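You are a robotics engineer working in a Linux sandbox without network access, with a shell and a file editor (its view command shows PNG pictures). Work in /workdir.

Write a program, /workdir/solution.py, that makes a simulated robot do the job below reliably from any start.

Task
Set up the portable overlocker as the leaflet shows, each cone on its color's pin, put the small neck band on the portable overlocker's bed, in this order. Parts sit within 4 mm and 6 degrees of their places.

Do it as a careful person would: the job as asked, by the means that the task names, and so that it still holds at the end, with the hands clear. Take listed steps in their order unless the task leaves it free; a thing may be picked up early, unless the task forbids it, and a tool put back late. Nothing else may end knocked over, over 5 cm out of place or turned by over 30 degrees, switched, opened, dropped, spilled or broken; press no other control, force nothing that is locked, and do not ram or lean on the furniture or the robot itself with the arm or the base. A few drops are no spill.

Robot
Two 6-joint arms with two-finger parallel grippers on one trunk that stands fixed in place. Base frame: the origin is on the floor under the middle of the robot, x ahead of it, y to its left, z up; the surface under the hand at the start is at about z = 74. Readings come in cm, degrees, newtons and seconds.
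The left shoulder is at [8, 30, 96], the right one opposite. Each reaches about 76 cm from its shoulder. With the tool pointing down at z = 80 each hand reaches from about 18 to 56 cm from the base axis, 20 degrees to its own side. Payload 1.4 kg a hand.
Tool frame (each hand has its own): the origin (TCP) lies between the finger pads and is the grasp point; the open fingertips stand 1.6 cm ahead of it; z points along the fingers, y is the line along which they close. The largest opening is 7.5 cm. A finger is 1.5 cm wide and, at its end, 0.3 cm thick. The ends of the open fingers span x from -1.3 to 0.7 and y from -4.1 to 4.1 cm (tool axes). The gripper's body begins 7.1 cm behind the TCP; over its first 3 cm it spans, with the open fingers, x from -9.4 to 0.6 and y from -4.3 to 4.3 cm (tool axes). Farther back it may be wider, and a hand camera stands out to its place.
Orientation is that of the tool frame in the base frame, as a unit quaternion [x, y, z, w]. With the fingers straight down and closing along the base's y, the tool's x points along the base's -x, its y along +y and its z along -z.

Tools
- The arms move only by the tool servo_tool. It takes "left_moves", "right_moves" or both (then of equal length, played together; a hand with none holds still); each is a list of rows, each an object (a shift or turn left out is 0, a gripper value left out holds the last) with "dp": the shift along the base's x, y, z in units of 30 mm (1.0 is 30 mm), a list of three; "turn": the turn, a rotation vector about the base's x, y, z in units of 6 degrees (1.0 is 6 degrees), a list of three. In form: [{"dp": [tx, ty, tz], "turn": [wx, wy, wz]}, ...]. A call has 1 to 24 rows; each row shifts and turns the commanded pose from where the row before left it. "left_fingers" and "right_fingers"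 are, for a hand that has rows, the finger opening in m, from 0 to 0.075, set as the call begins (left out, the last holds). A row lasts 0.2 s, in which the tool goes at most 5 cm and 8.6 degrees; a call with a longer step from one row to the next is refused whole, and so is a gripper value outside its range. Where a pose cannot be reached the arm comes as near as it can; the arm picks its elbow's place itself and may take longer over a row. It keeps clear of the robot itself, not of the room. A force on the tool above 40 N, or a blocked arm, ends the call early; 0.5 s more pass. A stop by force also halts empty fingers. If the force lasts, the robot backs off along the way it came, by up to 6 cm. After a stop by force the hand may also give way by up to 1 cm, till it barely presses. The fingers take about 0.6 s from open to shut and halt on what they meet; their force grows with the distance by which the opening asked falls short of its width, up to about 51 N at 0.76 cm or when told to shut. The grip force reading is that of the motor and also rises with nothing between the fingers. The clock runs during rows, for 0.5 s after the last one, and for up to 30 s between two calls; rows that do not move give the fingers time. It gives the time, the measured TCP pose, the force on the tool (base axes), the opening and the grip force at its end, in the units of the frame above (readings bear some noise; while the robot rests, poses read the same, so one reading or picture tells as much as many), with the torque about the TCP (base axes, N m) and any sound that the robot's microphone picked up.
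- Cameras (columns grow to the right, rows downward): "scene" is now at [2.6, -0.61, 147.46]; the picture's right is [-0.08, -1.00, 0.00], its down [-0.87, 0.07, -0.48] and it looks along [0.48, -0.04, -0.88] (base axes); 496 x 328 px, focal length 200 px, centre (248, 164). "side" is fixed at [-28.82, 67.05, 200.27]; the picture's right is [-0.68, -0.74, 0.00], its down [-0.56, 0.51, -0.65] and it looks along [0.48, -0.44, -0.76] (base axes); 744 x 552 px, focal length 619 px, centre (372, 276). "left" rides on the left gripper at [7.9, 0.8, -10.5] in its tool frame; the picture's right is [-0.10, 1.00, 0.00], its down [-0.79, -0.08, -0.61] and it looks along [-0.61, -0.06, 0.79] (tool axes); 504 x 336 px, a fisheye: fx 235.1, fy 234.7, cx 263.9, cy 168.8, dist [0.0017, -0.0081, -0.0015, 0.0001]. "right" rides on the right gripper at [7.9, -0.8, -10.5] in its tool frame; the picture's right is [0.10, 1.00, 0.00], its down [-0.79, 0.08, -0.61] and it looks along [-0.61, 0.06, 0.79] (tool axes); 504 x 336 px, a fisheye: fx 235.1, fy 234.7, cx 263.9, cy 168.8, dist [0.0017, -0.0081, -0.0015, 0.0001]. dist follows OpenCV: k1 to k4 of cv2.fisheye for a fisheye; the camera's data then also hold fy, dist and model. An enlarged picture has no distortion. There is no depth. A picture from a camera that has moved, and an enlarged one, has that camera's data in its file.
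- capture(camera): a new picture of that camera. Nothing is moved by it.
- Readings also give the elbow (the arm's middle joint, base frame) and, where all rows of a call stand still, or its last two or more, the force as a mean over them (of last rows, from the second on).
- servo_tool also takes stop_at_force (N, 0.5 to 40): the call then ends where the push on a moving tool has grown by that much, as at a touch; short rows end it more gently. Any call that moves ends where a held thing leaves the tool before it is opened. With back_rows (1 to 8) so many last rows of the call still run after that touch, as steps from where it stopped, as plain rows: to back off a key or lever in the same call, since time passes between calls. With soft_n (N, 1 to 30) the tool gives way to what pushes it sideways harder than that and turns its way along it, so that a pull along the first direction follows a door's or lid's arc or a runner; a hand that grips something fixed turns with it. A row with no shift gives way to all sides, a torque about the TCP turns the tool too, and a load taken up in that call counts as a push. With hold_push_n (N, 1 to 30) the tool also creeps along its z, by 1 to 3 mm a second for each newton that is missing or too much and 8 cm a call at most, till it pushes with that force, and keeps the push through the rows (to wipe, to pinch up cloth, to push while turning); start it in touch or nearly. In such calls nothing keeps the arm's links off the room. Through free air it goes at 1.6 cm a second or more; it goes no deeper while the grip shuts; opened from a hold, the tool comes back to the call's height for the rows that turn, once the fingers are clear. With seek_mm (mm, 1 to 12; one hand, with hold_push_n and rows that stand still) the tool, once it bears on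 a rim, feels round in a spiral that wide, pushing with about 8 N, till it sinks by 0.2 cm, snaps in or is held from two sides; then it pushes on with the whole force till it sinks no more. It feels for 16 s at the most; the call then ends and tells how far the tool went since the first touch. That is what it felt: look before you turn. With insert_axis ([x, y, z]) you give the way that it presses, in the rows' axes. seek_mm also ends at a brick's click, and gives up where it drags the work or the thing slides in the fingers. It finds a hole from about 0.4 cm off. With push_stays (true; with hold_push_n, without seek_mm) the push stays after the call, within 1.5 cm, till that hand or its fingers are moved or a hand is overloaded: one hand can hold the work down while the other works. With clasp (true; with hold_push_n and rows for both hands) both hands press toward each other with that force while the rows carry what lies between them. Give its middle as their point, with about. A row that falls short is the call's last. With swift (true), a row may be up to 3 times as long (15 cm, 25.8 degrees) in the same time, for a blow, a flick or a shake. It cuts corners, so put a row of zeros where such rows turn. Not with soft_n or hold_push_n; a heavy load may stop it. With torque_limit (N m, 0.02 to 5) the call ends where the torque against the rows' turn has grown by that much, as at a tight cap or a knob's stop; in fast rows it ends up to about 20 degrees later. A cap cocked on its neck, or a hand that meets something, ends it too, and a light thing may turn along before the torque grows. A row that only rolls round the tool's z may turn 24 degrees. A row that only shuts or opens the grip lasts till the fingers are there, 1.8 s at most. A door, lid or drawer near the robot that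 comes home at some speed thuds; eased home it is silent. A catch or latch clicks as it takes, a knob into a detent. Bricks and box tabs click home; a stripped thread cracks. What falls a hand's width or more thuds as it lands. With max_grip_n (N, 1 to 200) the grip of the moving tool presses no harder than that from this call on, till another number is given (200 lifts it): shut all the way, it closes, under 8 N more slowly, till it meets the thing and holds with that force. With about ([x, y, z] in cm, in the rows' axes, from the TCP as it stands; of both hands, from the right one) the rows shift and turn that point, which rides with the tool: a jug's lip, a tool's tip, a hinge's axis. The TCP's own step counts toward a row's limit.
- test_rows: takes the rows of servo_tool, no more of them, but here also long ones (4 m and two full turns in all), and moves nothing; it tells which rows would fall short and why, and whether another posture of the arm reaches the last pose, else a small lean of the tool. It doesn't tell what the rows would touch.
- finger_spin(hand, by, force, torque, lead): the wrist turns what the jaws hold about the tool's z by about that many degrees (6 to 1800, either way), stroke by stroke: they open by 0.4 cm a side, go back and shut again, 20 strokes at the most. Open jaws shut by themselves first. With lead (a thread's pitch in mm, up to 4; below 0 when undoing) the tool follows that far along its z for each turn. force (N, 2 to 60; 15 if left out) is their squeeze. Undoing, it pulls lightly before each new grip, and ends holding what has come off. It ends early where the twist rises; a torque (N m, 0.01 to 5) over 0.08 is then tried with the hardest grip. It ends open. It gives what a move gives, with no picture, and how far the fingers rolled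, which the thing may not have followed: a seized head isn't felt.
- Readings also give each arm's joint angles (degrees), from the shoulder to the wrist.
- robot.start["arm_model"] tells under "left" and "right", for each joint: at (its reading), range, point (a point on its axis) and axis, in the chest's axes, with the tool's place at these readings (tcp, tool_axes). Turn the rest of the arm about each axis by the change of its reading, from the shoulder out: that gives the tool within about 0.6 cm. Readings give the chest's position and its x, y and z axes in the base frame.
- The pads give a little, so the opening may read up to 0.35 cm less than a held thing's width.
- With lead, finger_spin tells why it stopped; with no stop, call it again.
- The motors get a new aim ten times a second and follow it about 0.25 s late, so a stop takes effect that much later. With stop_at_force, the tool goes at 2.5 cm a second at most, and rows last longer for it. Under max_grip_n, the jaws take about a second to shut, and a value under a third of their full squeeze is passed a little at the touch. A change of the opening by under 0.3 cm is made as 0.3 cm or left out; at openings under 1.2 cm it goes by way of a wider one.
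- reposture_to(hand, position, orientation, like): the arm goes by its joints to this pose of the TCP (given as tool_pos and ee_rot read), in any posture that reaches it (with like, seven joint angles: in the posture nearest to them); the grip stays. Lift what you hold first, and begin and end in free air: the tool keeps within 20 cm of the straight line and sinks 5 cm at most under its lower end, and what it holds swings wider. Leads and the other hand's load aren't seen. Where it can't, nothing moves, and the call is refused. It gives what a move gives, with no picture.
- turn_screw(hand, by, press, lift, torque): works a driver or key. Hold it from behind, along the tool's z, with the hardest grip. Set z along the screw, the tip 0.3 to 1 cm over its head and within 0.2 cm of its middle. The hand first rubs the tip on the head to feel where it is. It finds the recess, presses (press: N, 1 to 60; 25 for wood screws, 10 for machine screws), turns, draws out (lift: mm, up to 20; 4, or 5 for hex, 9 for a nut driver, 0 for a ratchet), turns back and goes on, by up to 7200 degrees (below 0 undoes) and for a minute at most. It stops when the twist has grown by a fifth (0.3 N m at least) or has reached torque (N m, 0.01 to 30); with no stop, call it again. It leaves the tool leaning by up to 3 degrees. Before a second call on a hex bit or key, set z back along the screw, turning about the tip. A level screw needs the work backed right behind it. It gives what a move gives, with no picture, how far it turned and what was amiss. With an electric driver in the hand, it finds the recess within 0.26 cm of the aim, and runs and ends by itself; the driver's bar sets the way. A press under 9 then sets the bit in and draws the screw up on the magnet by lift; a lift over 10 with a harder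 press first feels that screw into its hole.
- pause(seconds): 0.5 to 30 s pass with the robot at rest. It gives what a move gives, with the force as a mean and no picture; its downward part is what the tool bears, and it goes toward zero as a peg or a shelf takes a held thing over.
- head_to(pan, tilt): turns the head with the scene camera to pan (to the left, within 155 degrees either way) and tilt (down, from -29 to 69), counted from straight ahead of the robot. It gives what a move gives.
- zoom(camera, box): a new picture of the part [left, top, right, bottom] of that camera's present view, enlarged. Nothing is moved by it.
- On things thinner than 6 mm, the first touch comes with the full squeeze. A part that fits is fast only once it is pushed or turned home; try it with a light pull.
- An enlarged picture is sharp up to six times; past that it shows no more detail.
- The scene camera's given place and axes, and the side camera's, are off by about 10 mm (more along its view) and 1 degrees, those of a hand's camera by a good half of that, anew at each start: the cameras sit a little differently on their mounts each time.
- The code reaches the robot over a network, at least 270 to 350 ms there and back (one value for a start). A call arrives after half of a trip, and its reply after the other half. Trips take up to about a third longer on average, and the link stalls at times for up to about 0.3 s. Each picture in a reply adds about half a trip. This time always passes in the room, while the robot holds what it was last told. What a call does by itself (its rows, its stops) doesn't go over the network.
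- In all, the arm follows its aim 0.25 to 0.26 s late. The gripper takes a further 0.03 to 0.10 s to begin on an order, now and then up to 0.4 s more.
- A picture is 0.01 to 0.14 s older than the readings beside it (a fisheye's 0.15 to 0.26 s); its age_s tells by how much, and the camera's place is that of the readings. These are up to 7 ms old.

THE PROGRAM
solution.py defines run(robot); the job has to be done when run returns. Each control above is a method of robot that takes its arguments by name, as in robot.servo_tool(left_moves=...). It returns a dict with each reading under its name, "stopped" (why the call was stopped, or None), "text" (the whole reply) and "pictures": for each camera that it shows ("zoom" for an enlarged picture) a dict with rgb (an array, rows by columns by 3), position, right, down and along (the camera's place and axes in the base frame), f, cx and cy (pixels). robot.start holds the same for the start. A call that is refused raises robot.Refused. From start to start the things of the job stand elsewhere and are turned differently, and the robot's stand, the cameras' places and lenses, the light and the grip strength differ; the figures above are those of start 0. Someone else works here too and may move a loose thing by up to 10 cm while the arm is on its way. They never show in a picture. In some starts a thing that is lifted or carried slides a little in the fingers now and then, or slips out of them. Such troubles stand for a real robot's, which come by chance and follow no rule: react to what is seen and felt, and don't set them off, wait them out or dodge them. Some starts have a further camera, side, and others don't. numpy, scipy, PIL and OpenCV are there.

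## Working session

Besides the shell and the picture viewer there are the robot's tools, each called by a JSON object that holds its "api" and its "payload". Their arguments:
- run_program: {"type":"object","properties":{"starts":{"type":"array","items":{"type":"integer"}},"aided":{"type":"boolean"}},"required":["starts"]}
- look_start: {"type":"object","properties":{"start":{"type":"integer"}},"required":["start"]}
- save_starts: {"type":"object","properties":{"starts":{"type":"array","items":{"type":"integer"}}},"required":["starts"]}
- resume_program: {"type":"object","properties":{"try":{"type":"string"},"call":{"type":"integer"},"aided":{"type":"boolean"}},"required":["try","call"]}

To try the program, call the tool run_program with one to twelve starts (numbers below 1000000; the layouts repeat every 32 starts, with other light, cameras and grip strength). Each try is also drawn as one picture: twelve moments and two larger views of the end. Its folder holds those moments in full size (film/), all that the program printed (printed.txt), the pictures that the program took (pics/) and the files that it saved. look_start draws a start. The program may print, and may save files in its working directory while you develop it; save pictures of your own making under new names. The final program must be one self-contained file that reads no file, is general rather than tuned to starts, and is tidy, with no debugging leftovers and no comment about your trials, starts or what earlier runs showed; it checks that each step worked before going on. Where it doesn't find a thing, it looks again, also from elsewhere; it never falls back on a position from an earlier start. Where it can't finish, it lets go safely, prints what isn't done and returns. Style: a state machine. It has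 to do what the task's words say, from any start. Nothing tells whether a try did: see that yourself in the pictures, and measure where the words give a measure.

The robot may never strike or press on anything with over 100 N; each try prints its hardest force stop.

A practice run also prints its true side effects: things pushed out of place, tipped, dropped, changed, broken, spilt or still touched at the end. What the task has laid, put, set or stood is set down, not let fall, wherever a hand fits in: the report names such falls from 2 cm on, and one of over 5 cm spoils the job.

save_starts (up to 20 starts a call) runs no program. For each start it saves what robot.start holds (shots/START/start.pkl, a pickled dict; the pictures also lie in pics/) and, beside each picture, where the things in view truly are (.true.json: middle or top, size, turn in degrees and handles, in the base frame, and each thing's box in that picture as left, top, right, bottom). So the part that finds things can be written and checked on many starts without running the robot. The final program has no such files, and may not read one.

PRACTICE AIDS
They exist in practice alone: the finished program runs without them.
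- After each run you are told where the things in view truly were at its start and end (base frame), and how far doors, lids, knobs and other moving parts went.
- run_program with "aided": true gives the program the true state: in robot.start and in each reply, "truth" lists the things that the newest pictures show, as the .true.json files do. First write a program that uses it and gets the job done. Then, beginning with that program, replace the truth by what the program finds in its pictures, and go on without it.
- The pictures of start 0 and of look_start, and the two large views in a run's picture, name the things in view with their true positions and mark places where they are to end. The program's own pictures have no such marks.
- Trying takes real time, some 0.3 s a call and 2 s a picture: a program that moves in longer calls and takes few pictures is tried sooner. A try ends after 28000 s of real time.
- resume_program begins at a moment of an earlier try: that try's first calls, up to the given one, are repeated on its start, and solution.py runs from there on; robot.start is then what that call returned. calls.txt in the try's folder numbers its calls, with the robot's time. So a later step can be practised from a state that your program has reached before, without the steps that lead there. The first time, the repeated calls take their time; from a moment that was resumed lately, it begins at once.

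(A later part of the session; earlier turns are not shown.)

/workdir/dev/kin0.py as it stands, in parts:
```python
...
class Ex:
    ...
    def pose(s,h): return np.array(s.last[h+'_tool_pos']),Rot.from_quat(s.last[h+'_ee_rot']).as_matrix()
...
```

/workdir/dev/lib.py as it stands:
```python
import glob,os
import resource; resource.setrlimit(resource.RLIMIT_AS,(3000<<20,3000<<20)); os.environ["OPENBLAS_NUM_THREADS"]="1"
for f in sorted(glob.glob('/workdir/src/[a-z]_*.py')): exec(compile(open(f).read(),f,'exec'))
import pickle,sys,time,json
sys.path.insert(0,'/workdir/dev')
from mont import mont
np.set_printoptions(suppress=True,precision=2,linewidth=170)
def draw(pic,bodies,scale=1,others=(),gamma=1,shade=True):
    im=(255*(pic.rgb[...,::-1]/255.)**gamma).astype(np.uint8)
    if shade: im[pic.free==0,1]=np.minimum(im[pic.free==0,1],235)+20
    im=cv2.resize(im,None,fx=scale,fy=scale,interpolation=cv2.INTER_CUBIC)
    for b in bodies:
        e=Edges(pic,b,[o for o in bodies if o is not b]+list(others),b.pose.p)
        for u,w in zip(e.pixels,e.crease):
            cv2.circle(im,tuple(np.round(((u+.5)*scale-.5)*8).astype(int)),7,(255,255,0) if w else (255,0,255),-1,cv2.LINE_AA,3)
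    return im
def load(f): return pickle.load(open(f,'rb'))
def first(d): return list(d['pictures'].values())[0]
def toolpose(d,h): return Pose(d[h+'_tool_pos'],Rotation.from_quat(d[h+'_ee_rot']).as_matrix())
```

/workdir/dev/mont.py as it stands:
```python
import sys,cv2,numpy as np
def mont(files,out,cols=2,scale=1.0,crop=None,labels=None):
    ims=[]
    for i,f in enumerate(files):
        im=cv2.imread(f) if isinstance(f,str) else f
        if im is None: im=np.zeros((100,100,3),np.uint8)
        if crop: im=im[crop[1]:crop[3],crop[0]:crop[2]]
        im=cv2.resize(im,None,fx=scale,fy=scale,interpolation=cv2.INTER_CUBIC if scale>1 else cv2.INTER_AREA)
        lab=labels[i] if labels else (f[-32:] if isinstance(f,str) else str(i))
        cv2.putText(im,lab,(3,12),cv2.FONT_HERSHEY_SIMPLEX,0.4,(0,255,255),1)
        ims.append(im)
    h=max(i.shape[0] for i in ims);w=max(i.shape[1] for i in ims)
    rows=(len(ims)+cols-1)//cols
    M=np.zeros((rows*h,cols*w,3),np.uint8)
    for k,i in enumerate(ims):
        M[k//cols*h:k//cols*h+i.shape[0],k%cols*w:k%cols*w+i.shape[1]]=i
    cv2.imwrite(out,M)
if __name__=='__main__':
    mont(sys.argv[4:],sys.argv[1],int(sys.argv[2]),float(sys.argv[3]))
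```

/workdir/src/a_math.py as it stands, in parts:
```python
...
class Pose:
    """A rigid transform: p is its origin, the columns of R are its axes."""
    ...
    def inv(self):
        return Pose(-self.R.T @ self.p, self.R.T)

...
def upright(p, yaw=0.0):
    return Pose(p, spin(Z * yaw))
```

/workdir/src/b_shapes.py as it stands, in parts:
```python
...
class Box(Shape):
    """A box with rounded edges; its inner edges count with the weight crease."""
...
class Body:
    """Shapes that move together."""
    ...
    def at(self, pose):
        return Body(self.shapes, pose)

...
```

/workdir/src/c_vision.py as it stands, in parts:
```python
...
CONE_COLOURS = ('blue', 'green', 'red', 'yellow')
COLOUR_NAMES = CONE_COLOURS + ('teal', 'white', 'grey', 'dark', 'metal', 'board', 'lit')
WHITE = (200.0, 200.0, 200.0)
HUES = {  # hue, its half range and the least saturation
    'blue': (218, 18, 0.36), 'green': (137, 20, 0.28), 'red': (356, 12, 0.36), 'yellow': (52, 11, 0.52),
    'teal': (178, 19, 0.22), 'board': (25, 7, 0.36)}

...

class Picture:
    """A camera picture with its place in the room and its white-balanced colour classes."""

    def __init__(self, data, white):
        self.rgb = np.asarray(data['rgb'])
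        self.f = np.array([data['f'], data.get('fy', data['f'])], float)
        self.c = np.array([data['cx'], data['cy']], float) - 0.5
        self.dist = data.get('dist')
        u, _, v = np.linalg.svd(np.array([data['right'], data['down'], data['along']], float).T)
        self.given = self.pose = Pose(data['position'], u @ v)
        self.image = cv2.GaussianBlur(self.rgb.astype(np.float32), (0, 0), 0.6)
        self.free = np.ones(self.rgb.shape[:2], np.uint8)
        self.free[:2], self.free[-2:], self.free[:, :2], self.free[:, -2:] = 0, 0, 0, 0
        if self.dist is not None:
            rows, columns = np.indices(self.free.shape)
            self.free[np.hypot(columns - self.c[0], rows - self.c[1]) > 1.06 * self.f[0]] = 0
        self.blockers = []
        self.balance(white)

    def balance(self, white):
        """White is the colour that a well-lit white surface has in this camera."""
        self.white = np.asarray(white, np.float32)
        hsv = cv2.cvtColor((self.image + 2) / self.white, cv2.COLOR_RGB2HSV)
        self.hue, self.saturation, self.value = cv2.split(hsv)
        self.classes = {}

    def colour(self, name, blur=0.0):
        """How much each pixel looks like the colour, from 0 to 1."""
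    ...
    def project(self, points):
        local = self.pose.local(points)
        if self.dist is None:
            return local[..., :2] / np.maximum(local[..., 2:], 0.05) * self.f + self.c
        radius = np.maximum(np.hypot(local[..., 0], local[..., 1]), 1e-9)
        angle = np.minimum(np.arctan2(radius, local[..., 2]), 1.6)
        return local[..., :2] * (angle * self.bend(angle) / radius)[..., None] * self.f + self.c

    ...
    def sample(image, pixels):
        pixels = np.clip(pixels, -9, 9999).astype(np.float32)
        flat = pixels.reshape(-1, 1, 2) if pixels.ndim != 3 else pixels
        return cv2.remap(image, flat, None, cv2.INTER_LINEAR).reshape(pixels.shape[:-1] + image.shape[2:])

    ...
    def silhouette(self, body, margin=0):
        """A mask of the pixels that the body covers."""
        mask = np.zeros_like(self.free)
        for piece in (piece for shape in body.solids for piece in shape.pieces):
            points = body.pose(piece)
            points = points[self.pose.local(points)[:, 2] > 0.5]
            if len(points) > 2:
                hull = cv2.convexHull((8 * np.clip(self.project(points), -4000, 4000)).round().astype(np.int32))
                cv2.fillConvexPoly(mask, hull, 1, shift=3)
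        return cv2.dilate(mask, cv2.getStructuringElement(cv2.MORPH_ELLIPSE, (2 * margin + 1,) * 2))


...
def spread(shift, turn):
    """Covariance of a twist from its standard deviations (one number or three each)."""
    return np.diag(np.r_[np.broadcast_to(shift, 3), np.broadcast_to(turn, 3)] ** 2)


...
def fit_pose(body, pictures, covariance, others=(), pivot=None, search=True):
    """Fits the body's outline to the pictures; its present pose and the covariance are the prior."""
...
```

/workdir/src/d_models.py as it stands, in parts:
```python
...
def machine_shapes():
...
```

View /workdir/tmp/m.jpg

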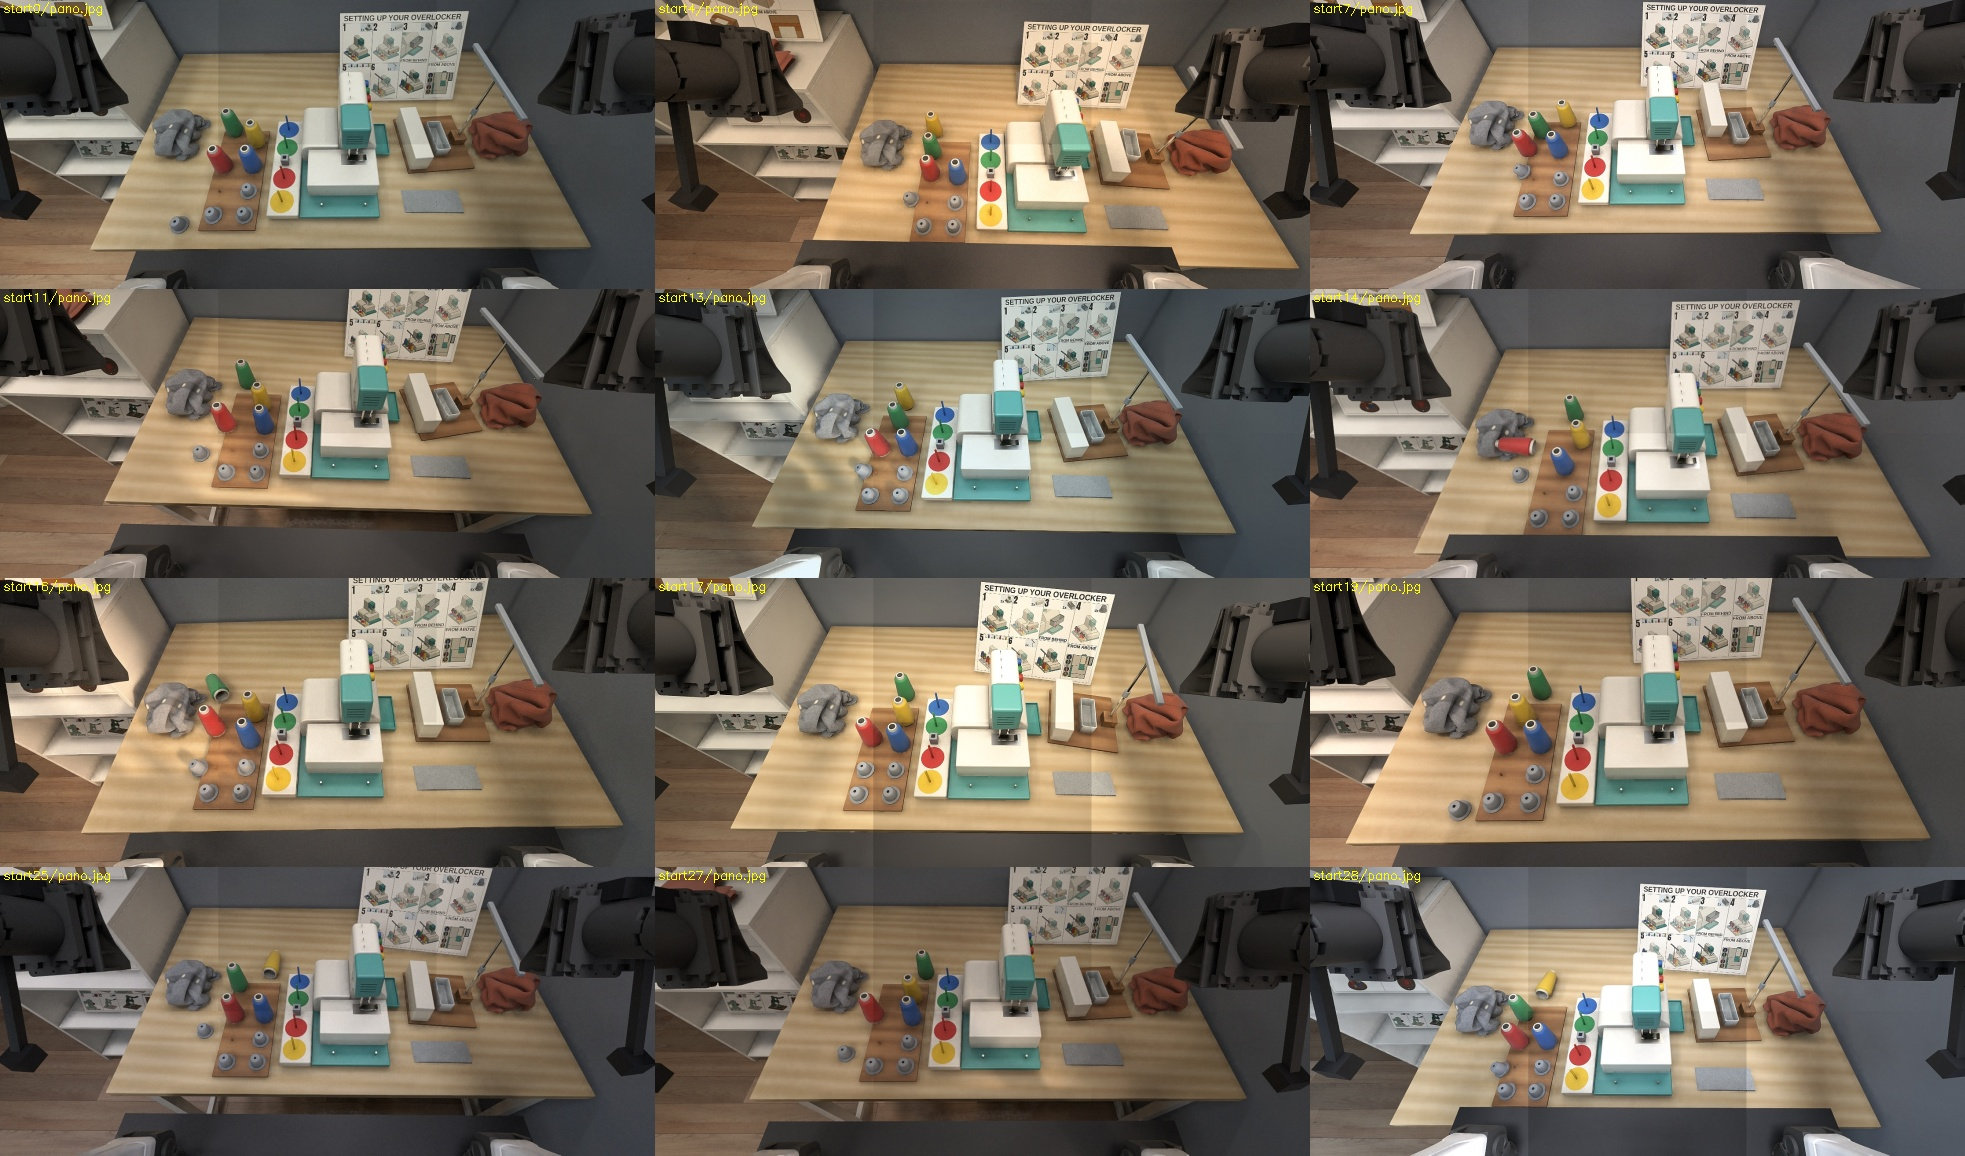

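```bash
cd /workdir && cat > dev/sv.py <<'E'
exec(open('/workdir/dev/lib.py').read())
SV=sorted(glob.glob('/workdir/runs/01[23]_*/survey.pkl'),key=lambda f:int(f.split('start')[1].split('/')[0]))
def stno(f): return int(f.split('start')[1].split('/')[0])
def uniq(TR):
    T=[]
    for t in TR:
        if not any(t['name']==u['name'] and t.get('centre')==u.get('centre') and t.get('top')==u.get('top') for u in T): T.append(t)
    return T
def trueM(T):
    t=[t for t in T if 'top' in t][0]; return upright(t['top'],t['yaw'])@Pose((11,17,-9.5))
def equalised(D):
    p,f=D['pano'],D['full']; rgb=np.array(p['rgb']); h,w=f['rgb'].shape[:2]
    s=p['f']/f['f']; out=[]
    big=cv2.warpAffine(np.asarray(f['rgb']),np.array([[s,0,p['cx']-.5-s*(f['cx']-.5)],[0,s,p['cy']-.5-s*(f['cy']-.5)]]),rgb.shape[1::-1],borderMode=cv2.BORDER_REPLICATE)
    res=rgb.astype(np.float32)
    for r in range(0,rgb.shape[0],h):
        for c in range(0,rgb.shape[1],w):
            a,b=[cv2.GaussianBlur(x[r:r+h,c:c+w].astype(np.float32).mean(2),(0,0),25) for x in(big,rgb)]
            res[r:r+h,c:c+w]*=(a/b)[...,None]; out.append(np.percentile(a/b,[5,50,95]))
    return {**p,'rgb':np.clip(res,0,255).astype(np.uint8)},np.array(out)
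E
cat > tmp/t.py <<'E'
exec(open('/workdir/dev/sv.py').read())
for f in SV:
    D=load(f); T=uniq(D['truth']); M=trueM(T); d,g=equalised(D)
    p=Picture(d,WHITE); mb=Body(machine_shapes(),M)
    ft=fit_pose(mb,[p],spread(1.5,1.5),pivot=M((0,-12,5))); ft=fit_pose(mb.at(ft.pose),[p],spread(.5,.7),pivot=M((0,-12,5)),search=False)
    p.pose=M@ft.pose.inv()@p.given
    def col(P): return np.median(Picture.sample(p.image,p.project(np.array(P,float))),0)
    W=col(M([(x,y,9.5) for x in(-9,-7,-5) for y in range(-25,-8,2)]))
    im=p.image[::3,::3].reshape(-1,3); mn=im.min(1); lo,hi=np.percentile(mn,[95,99]); W0=np.median(im[(mn>=lo)&(mn<=hi)],0)
    def hs(c):
        h=cv2.cvtColor((c/W).astype(np.float32)[None,None],cv2.COLOR_RGB2HSV)[0,0]; return f'{h[0]:3.0f}/{h[1]:.2f}/{h[2]:.2f}'
    N={t['name']:t for t in T}; bc=np.array(N['small neck band']['centre']); off=bc-[31.5,-29.3,74.2]
    G=[(a,b,0) for a in(-1,0,1) for b in(-1,0,1)]
    print(stno(f),f'q{ft.quality:.2f} gain{g[:,1].min():.2f}-{g[:,1].max():.2f} v{(g[:,2]/g[:,0]).max():.2f}','W',W.round(),(W0/W).round(2),'tab',hs(col(bc+[0,-16,0]+3*np.array(G))),hs(col(off+[75,20,74]+3*np.array(G))),'brd',hs(col(off+[31,28.5,74.8]+.7*np.array(G))),'band',hs(col(bc+2*np.array(G))),'sh',hs(col(off+[52,-55,80]+2*np.array(G))),'card',hs(col(off+[54,51,78]+2*np.array(G))))
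    if stno(f) in(13,22,28,17): cv2.imwrite(f'tmp/eq{stno(f)}.jpg',np.clip(p.image/W*215,0,255)[...,::-1])
mont([f'tmp/eq{k}.jpg' for k in(13,22,28,17)],'tmp/m.jpg',2,.62)
E
timeout 500 python tmp/t.py
```

```text
0 q0.87 gain1.00-1.11 v1.09 W [220. 220. 210.] [0.97 0.96 0.95] tab  39/0.29/0.54  38/0.29/0.78 brd  29/0.43/0.70 band 212/0.07/0.64 sh  13/0.53/0.44 card 222/0.09/0.53
4 q0.73 gain0.99-1.11 v1.07 W [255. 247. 217.] [1.   0.95 0.92] tab  30/0.37/0.84  30/0.37/0.88 brd  25/0.47/0.77 band   3/0.07/0.56 sh  12/0.61/0.53 card 337/0.07/0.49
7 q0.88 gain0.95-1.09 v1.09 W [254. 253. 247.] [1.   0.96 0.93] tab  32/0.32/0.59  33/0.32/0.84 brd  27/0.46/0.73 band   7/0.03/0.69 sh  12/0.57/0.52 card 285/0.04/0.52
11 q0.88 gain0.98-1.13 v1.10 W [238. 222. 204.] [0.95 0.95 0.94] tab  36/0.30/0.57  40/0.28/0.78 brd  27/0.43/0.71 band 207/0.09/0.58 sh  13/0.55/0.45 card 227/0.08/0.57
12 q0.87 gain0.99-1.10 v1.07 W [237. 230. 207.] [0.98 0.98 0.97] tab  34/0.29/0.62  36/0.20/0.77 brd  28/0.41/0.67 band 215/0.07/0.63 sh  13/0.54/0.40 card 222/0.09/0.55
13 q0.92 gain0.96-1.10 v1.08 W [228. 239. 237.] [0.98 0.97 0.95] tab  38/0.30/0.55  38/0.29/0.83 brd  27/0.43/0.71 band 205/0.04/0.67 sh  13/0.54/0.46 card 348/0.03/0.69
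14 q0.88 gain0.97-1.09 v1.13 W [227. 219. 207.] [0.99 0.99 0.98] tab  35/0.30/0.54  38/0.29/0.82 brd  27/0.40/0.65 band 222/0.07/0.59 sh  13/0.53/0.47 card 225/0.05/0.48
16 q0.88 gain0.98-1.13 v1.14 W [245. 231. 211.] [1.   1.   0.99] tab  39/0.28/0.56  38/0.28/0.81 brd  27/0.41/0.69 band 198/0.06/0.65 sh  12/0.53/0.46 card 344/0.03/0.75
17 q0.82 gain0.98-1.20 v1.12 W [255. 255. 248.] [1.   1.   0.96] tab  35/0.38/0.64  34/0.37/0.95 brd  28/0.50/0.81 band  33/0.09/0.78 sh  14/0.60/0.55 card  25/0.06/0.59
19 q0.84 gain0.99-1.11 v1.07 W [237. 223. 204.] [1. 1. 1.] tab  37/0.28/0.54  38/0.28/0.79 brd  26/0.41/0.72 band 218/0.06/0.64 sh  12/0.54/0.44 card 232/0.07/0.54
22 q0.90 gain0.97-1.08 v1.09 W [214. 248. 254.] [1.02 1.   1.  ] tab  34/0.25/0.76  34/0.22/0.87 brd  27/0.39/0.73 band 223/0.12/0.76 sh   7/0.44/0.54 card   3/0.08/0.69
25 q0.89 gain1.00-1.11 v1.08 W [213. 207. 203.] [0.95 0.94 0.94] tab  33/0.32/0.60  36/0.31/0.76 brd  27/0.41/0.67 band 207/0.07/0.58 sh  14/0.49/0.42 card 223/0.11/0.57
27 q0.86 gain0.98-1.12 v1.09 W [213. 198. 184.] [0.85 0.85 0.86] tab  34/0.29/0.54  36/0.29/0.69 brd  26/0.40/0.59 band 221/0.10/0.52 sh  13/0.54/0.39 card 228/0.10/0.53
28 q0.92 gain0.98-1.21 v1.15 W [255. 255. 255.] [1. 1. 1.] tab  35/0.28/0.73  36/0.28/0.94 brd  29/0.41/0.74 band 215/0.06/0.76 sh  12/0.51/0.47 card 198/0.04/0.58[ WARN:0@2.891] global loadsave.cpp:1063 imwrite_ Unsupported depth image for selected encoder is fallbacked to CV_8U.
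```

View /workdir/tmp/m.jpg

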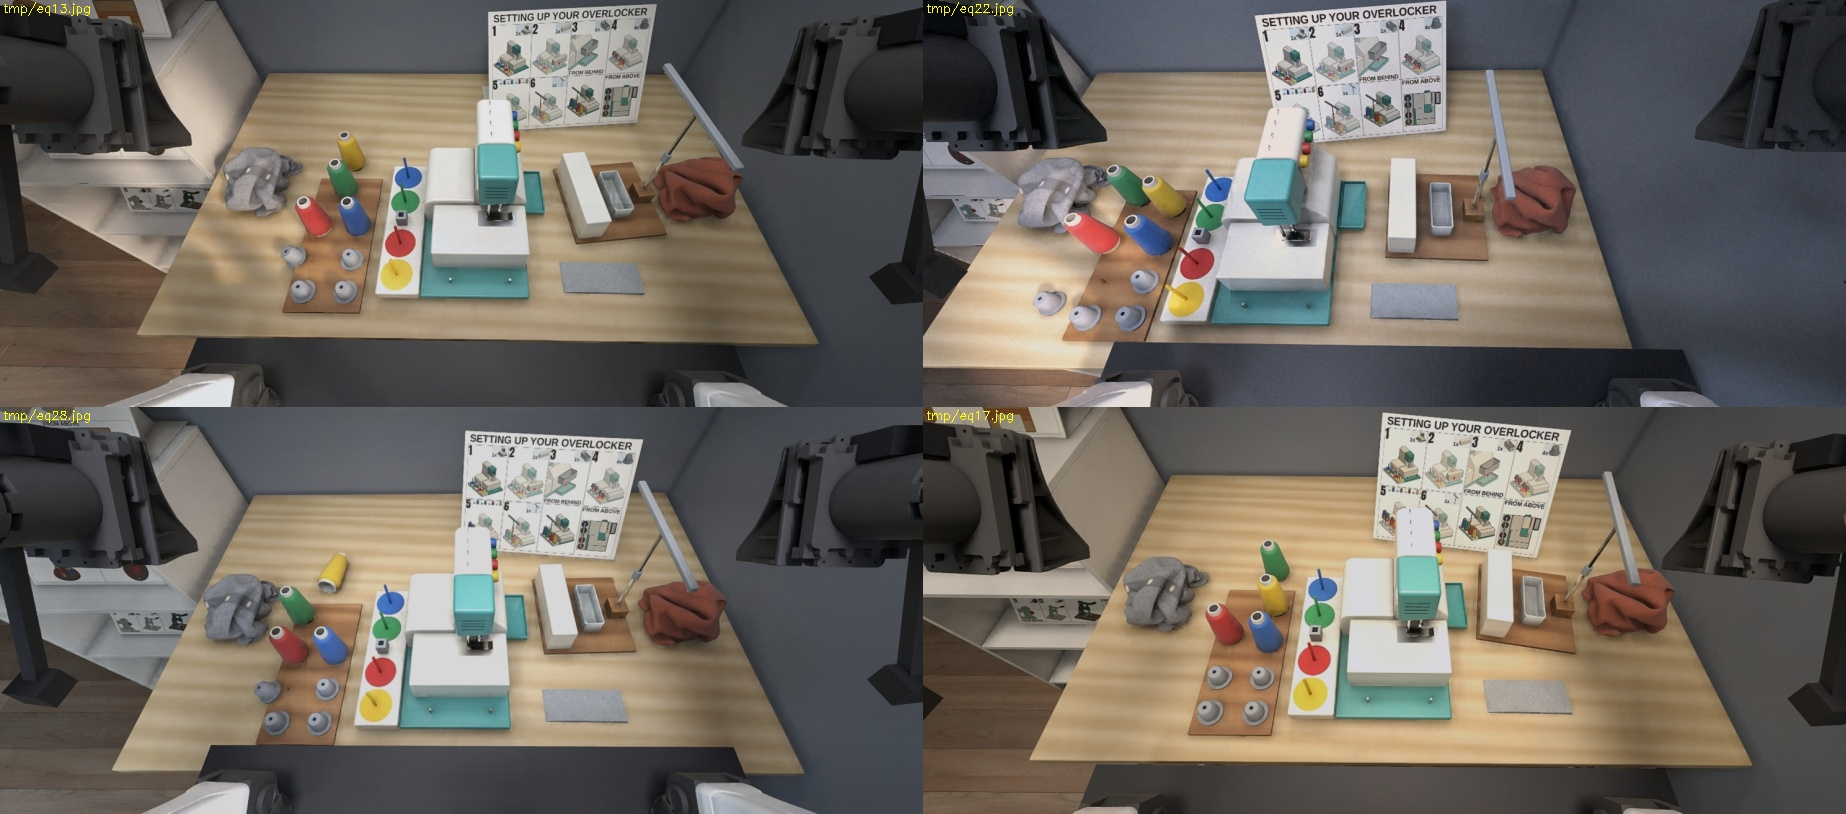

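```bash
cd /workdir && python - <<'E'
import re
s=open('src/c_vision.py').read()
s=s.replace("""WHITE = (200.0, 200.0, 200.0)
""","")
s=s.replace("""COLOUR_NAMES = CONE_COLOURS + ('teal', 'white', 'grey', 'dark', 'metal', 'board', 'lit')""","""COLOUR_NAMES = CONE_COLOURS + ('teal', 'white', 'grey', 'dark', 'metal', 'lit')""")
s=s.replace("""'teal': (178, 19, 0.22), 'board': (25, 7, 0.36)}""","""'teal': (178, 19, 0.22), 'wood': (37, 18, 0.15)}""")
s=s.replace('''class Picture:
    """A camera picture with its place in the room and its white-balanced colour classes."""

    def __init__(self, data, white):
''','''CLIPPED = 248


def white_in(rgb):
    """The colour of well-lit white in a picture that shows some."""
    pixels = np.asarray(rgb)[::2, ::2].reshape(-1, 3) + 1.0
    least = pixels.min(1)
    low, high = np.percentile(least, [95, 99])
    white = np.median(pixels[(least >= low) & (least <= high)], 0)
    for _ in range(3):
        shade = pixels / white
        plain = pixels[(np.ptp(shade, axis=1) < 0.13 * shade.max(1)) & (shade.min(1) > 0.6) & (pixels.max(1) < CLIPPED)]
        if len(plain) > 100:
            cast = np.median(plain / plain.mean(1, keepdims=True), 0)
            white = cast * white.min() / cast.min()
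    return white


def round_kernel(radius):
    return cv2.getStructuringElement(cv2.MORPH_ELLIPSE, (2 * radius + 1,) * 2)


class Picture:
    """A camera picture with its place in the room and its white-balanced colour classes."""

    def __init__(self, data, white=None):
''')
s=s.replace('''        self.blockers = []
        self.balance(white)

    def balance(self, white):
        """White is the colour that a well-lit white surface has in this camera."""
        self.white = np.asarray(white, np.float32)
        hsv = cv2.cvtColor((self.image + 2) / self.white, cv2.COLOR_RGB2HSV)
        self.hue, self.saturation, self.value = cv2.split(hsv)
        self.classes = {}
''','''        self.white = np.asarray(white_in(self.rgb) if white is None else white, np.float32)
        self.hue, self.saturation, self.value = cv2.split(cv2.cvtColor((self.image + 2) / self.white, cv2.COLOR_RGB2HSV))
        self.blockers, self.classes = [], {}
''')
s=s.replace("cv2.dilate(mask, cv2.getStructuringElement(cv2.MORPH_ELLIPSE, (2 * margin + 1,) * 2))","cv2.dilate(mask, round_kernel(margin)) > 0")
open('src/c_vision.py','w').write(s)

s=open('src/d_models.py').read()
s+='''

def block_shapes():
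    """The block that the tree stands in at first, in the tree's frame."""
    return [Box((-2, 2), (-2, 2), (0, 3.2), weight=0)]


def band_shapes():
    return [Box((-8.2, 8.2), (-3.3, 3.3), (0, 0.22), 0, 'grey', foot=1)]
'''
open('src/d_models.py','w').write(s)
E
cat > tmp/t.py <<'E'
exec(open('/workdir/dev/sv.py').read())
ims=[]
for f in SV:
    D=load(f); d,g=equalised(D); p=Picture(d)
    print(stno(f),p.white.round(),end='; ')
    if stno(f) in (4,22,28,17,13,27):
        m=np.dstack([p.colour('grey'),p.colour('wood')*.6,p.colour('white')])*255
        for c,v in dict(blue=(255,0,0),green=(0,255,0),red=(0,0,255),yellow=(0,255,255),teal=(255,255,0)).items():
            w=p.colour(c)[...,None]; m=m*(1-w)+w*np.array(v)*.8
        ims.append(m[:600,130:1400].astype(np.uint8))
mont(ims,'tmp/m.jpg',2,.72)
E
timeout 500 python tmp/t.py
```

```text
0 [216. 215. 203.]; 4 [275. 243. 204.]; 7 [263. 249. 234.]; 11 [229. 214. 195.]; 12 [231. 225. 203.]; 13 [227. 234. 228.]; 14 [230. 219. 205.]; 16 [250. 235. 212.]; 17 [291. 275. 246.]; 19 [240. 224. 205.]; 22 [221. 252. 267.]; 25 [205. 198. 193.]; 27 [182. 171. 159.]; 28 [256. 261. 265.]; 
```

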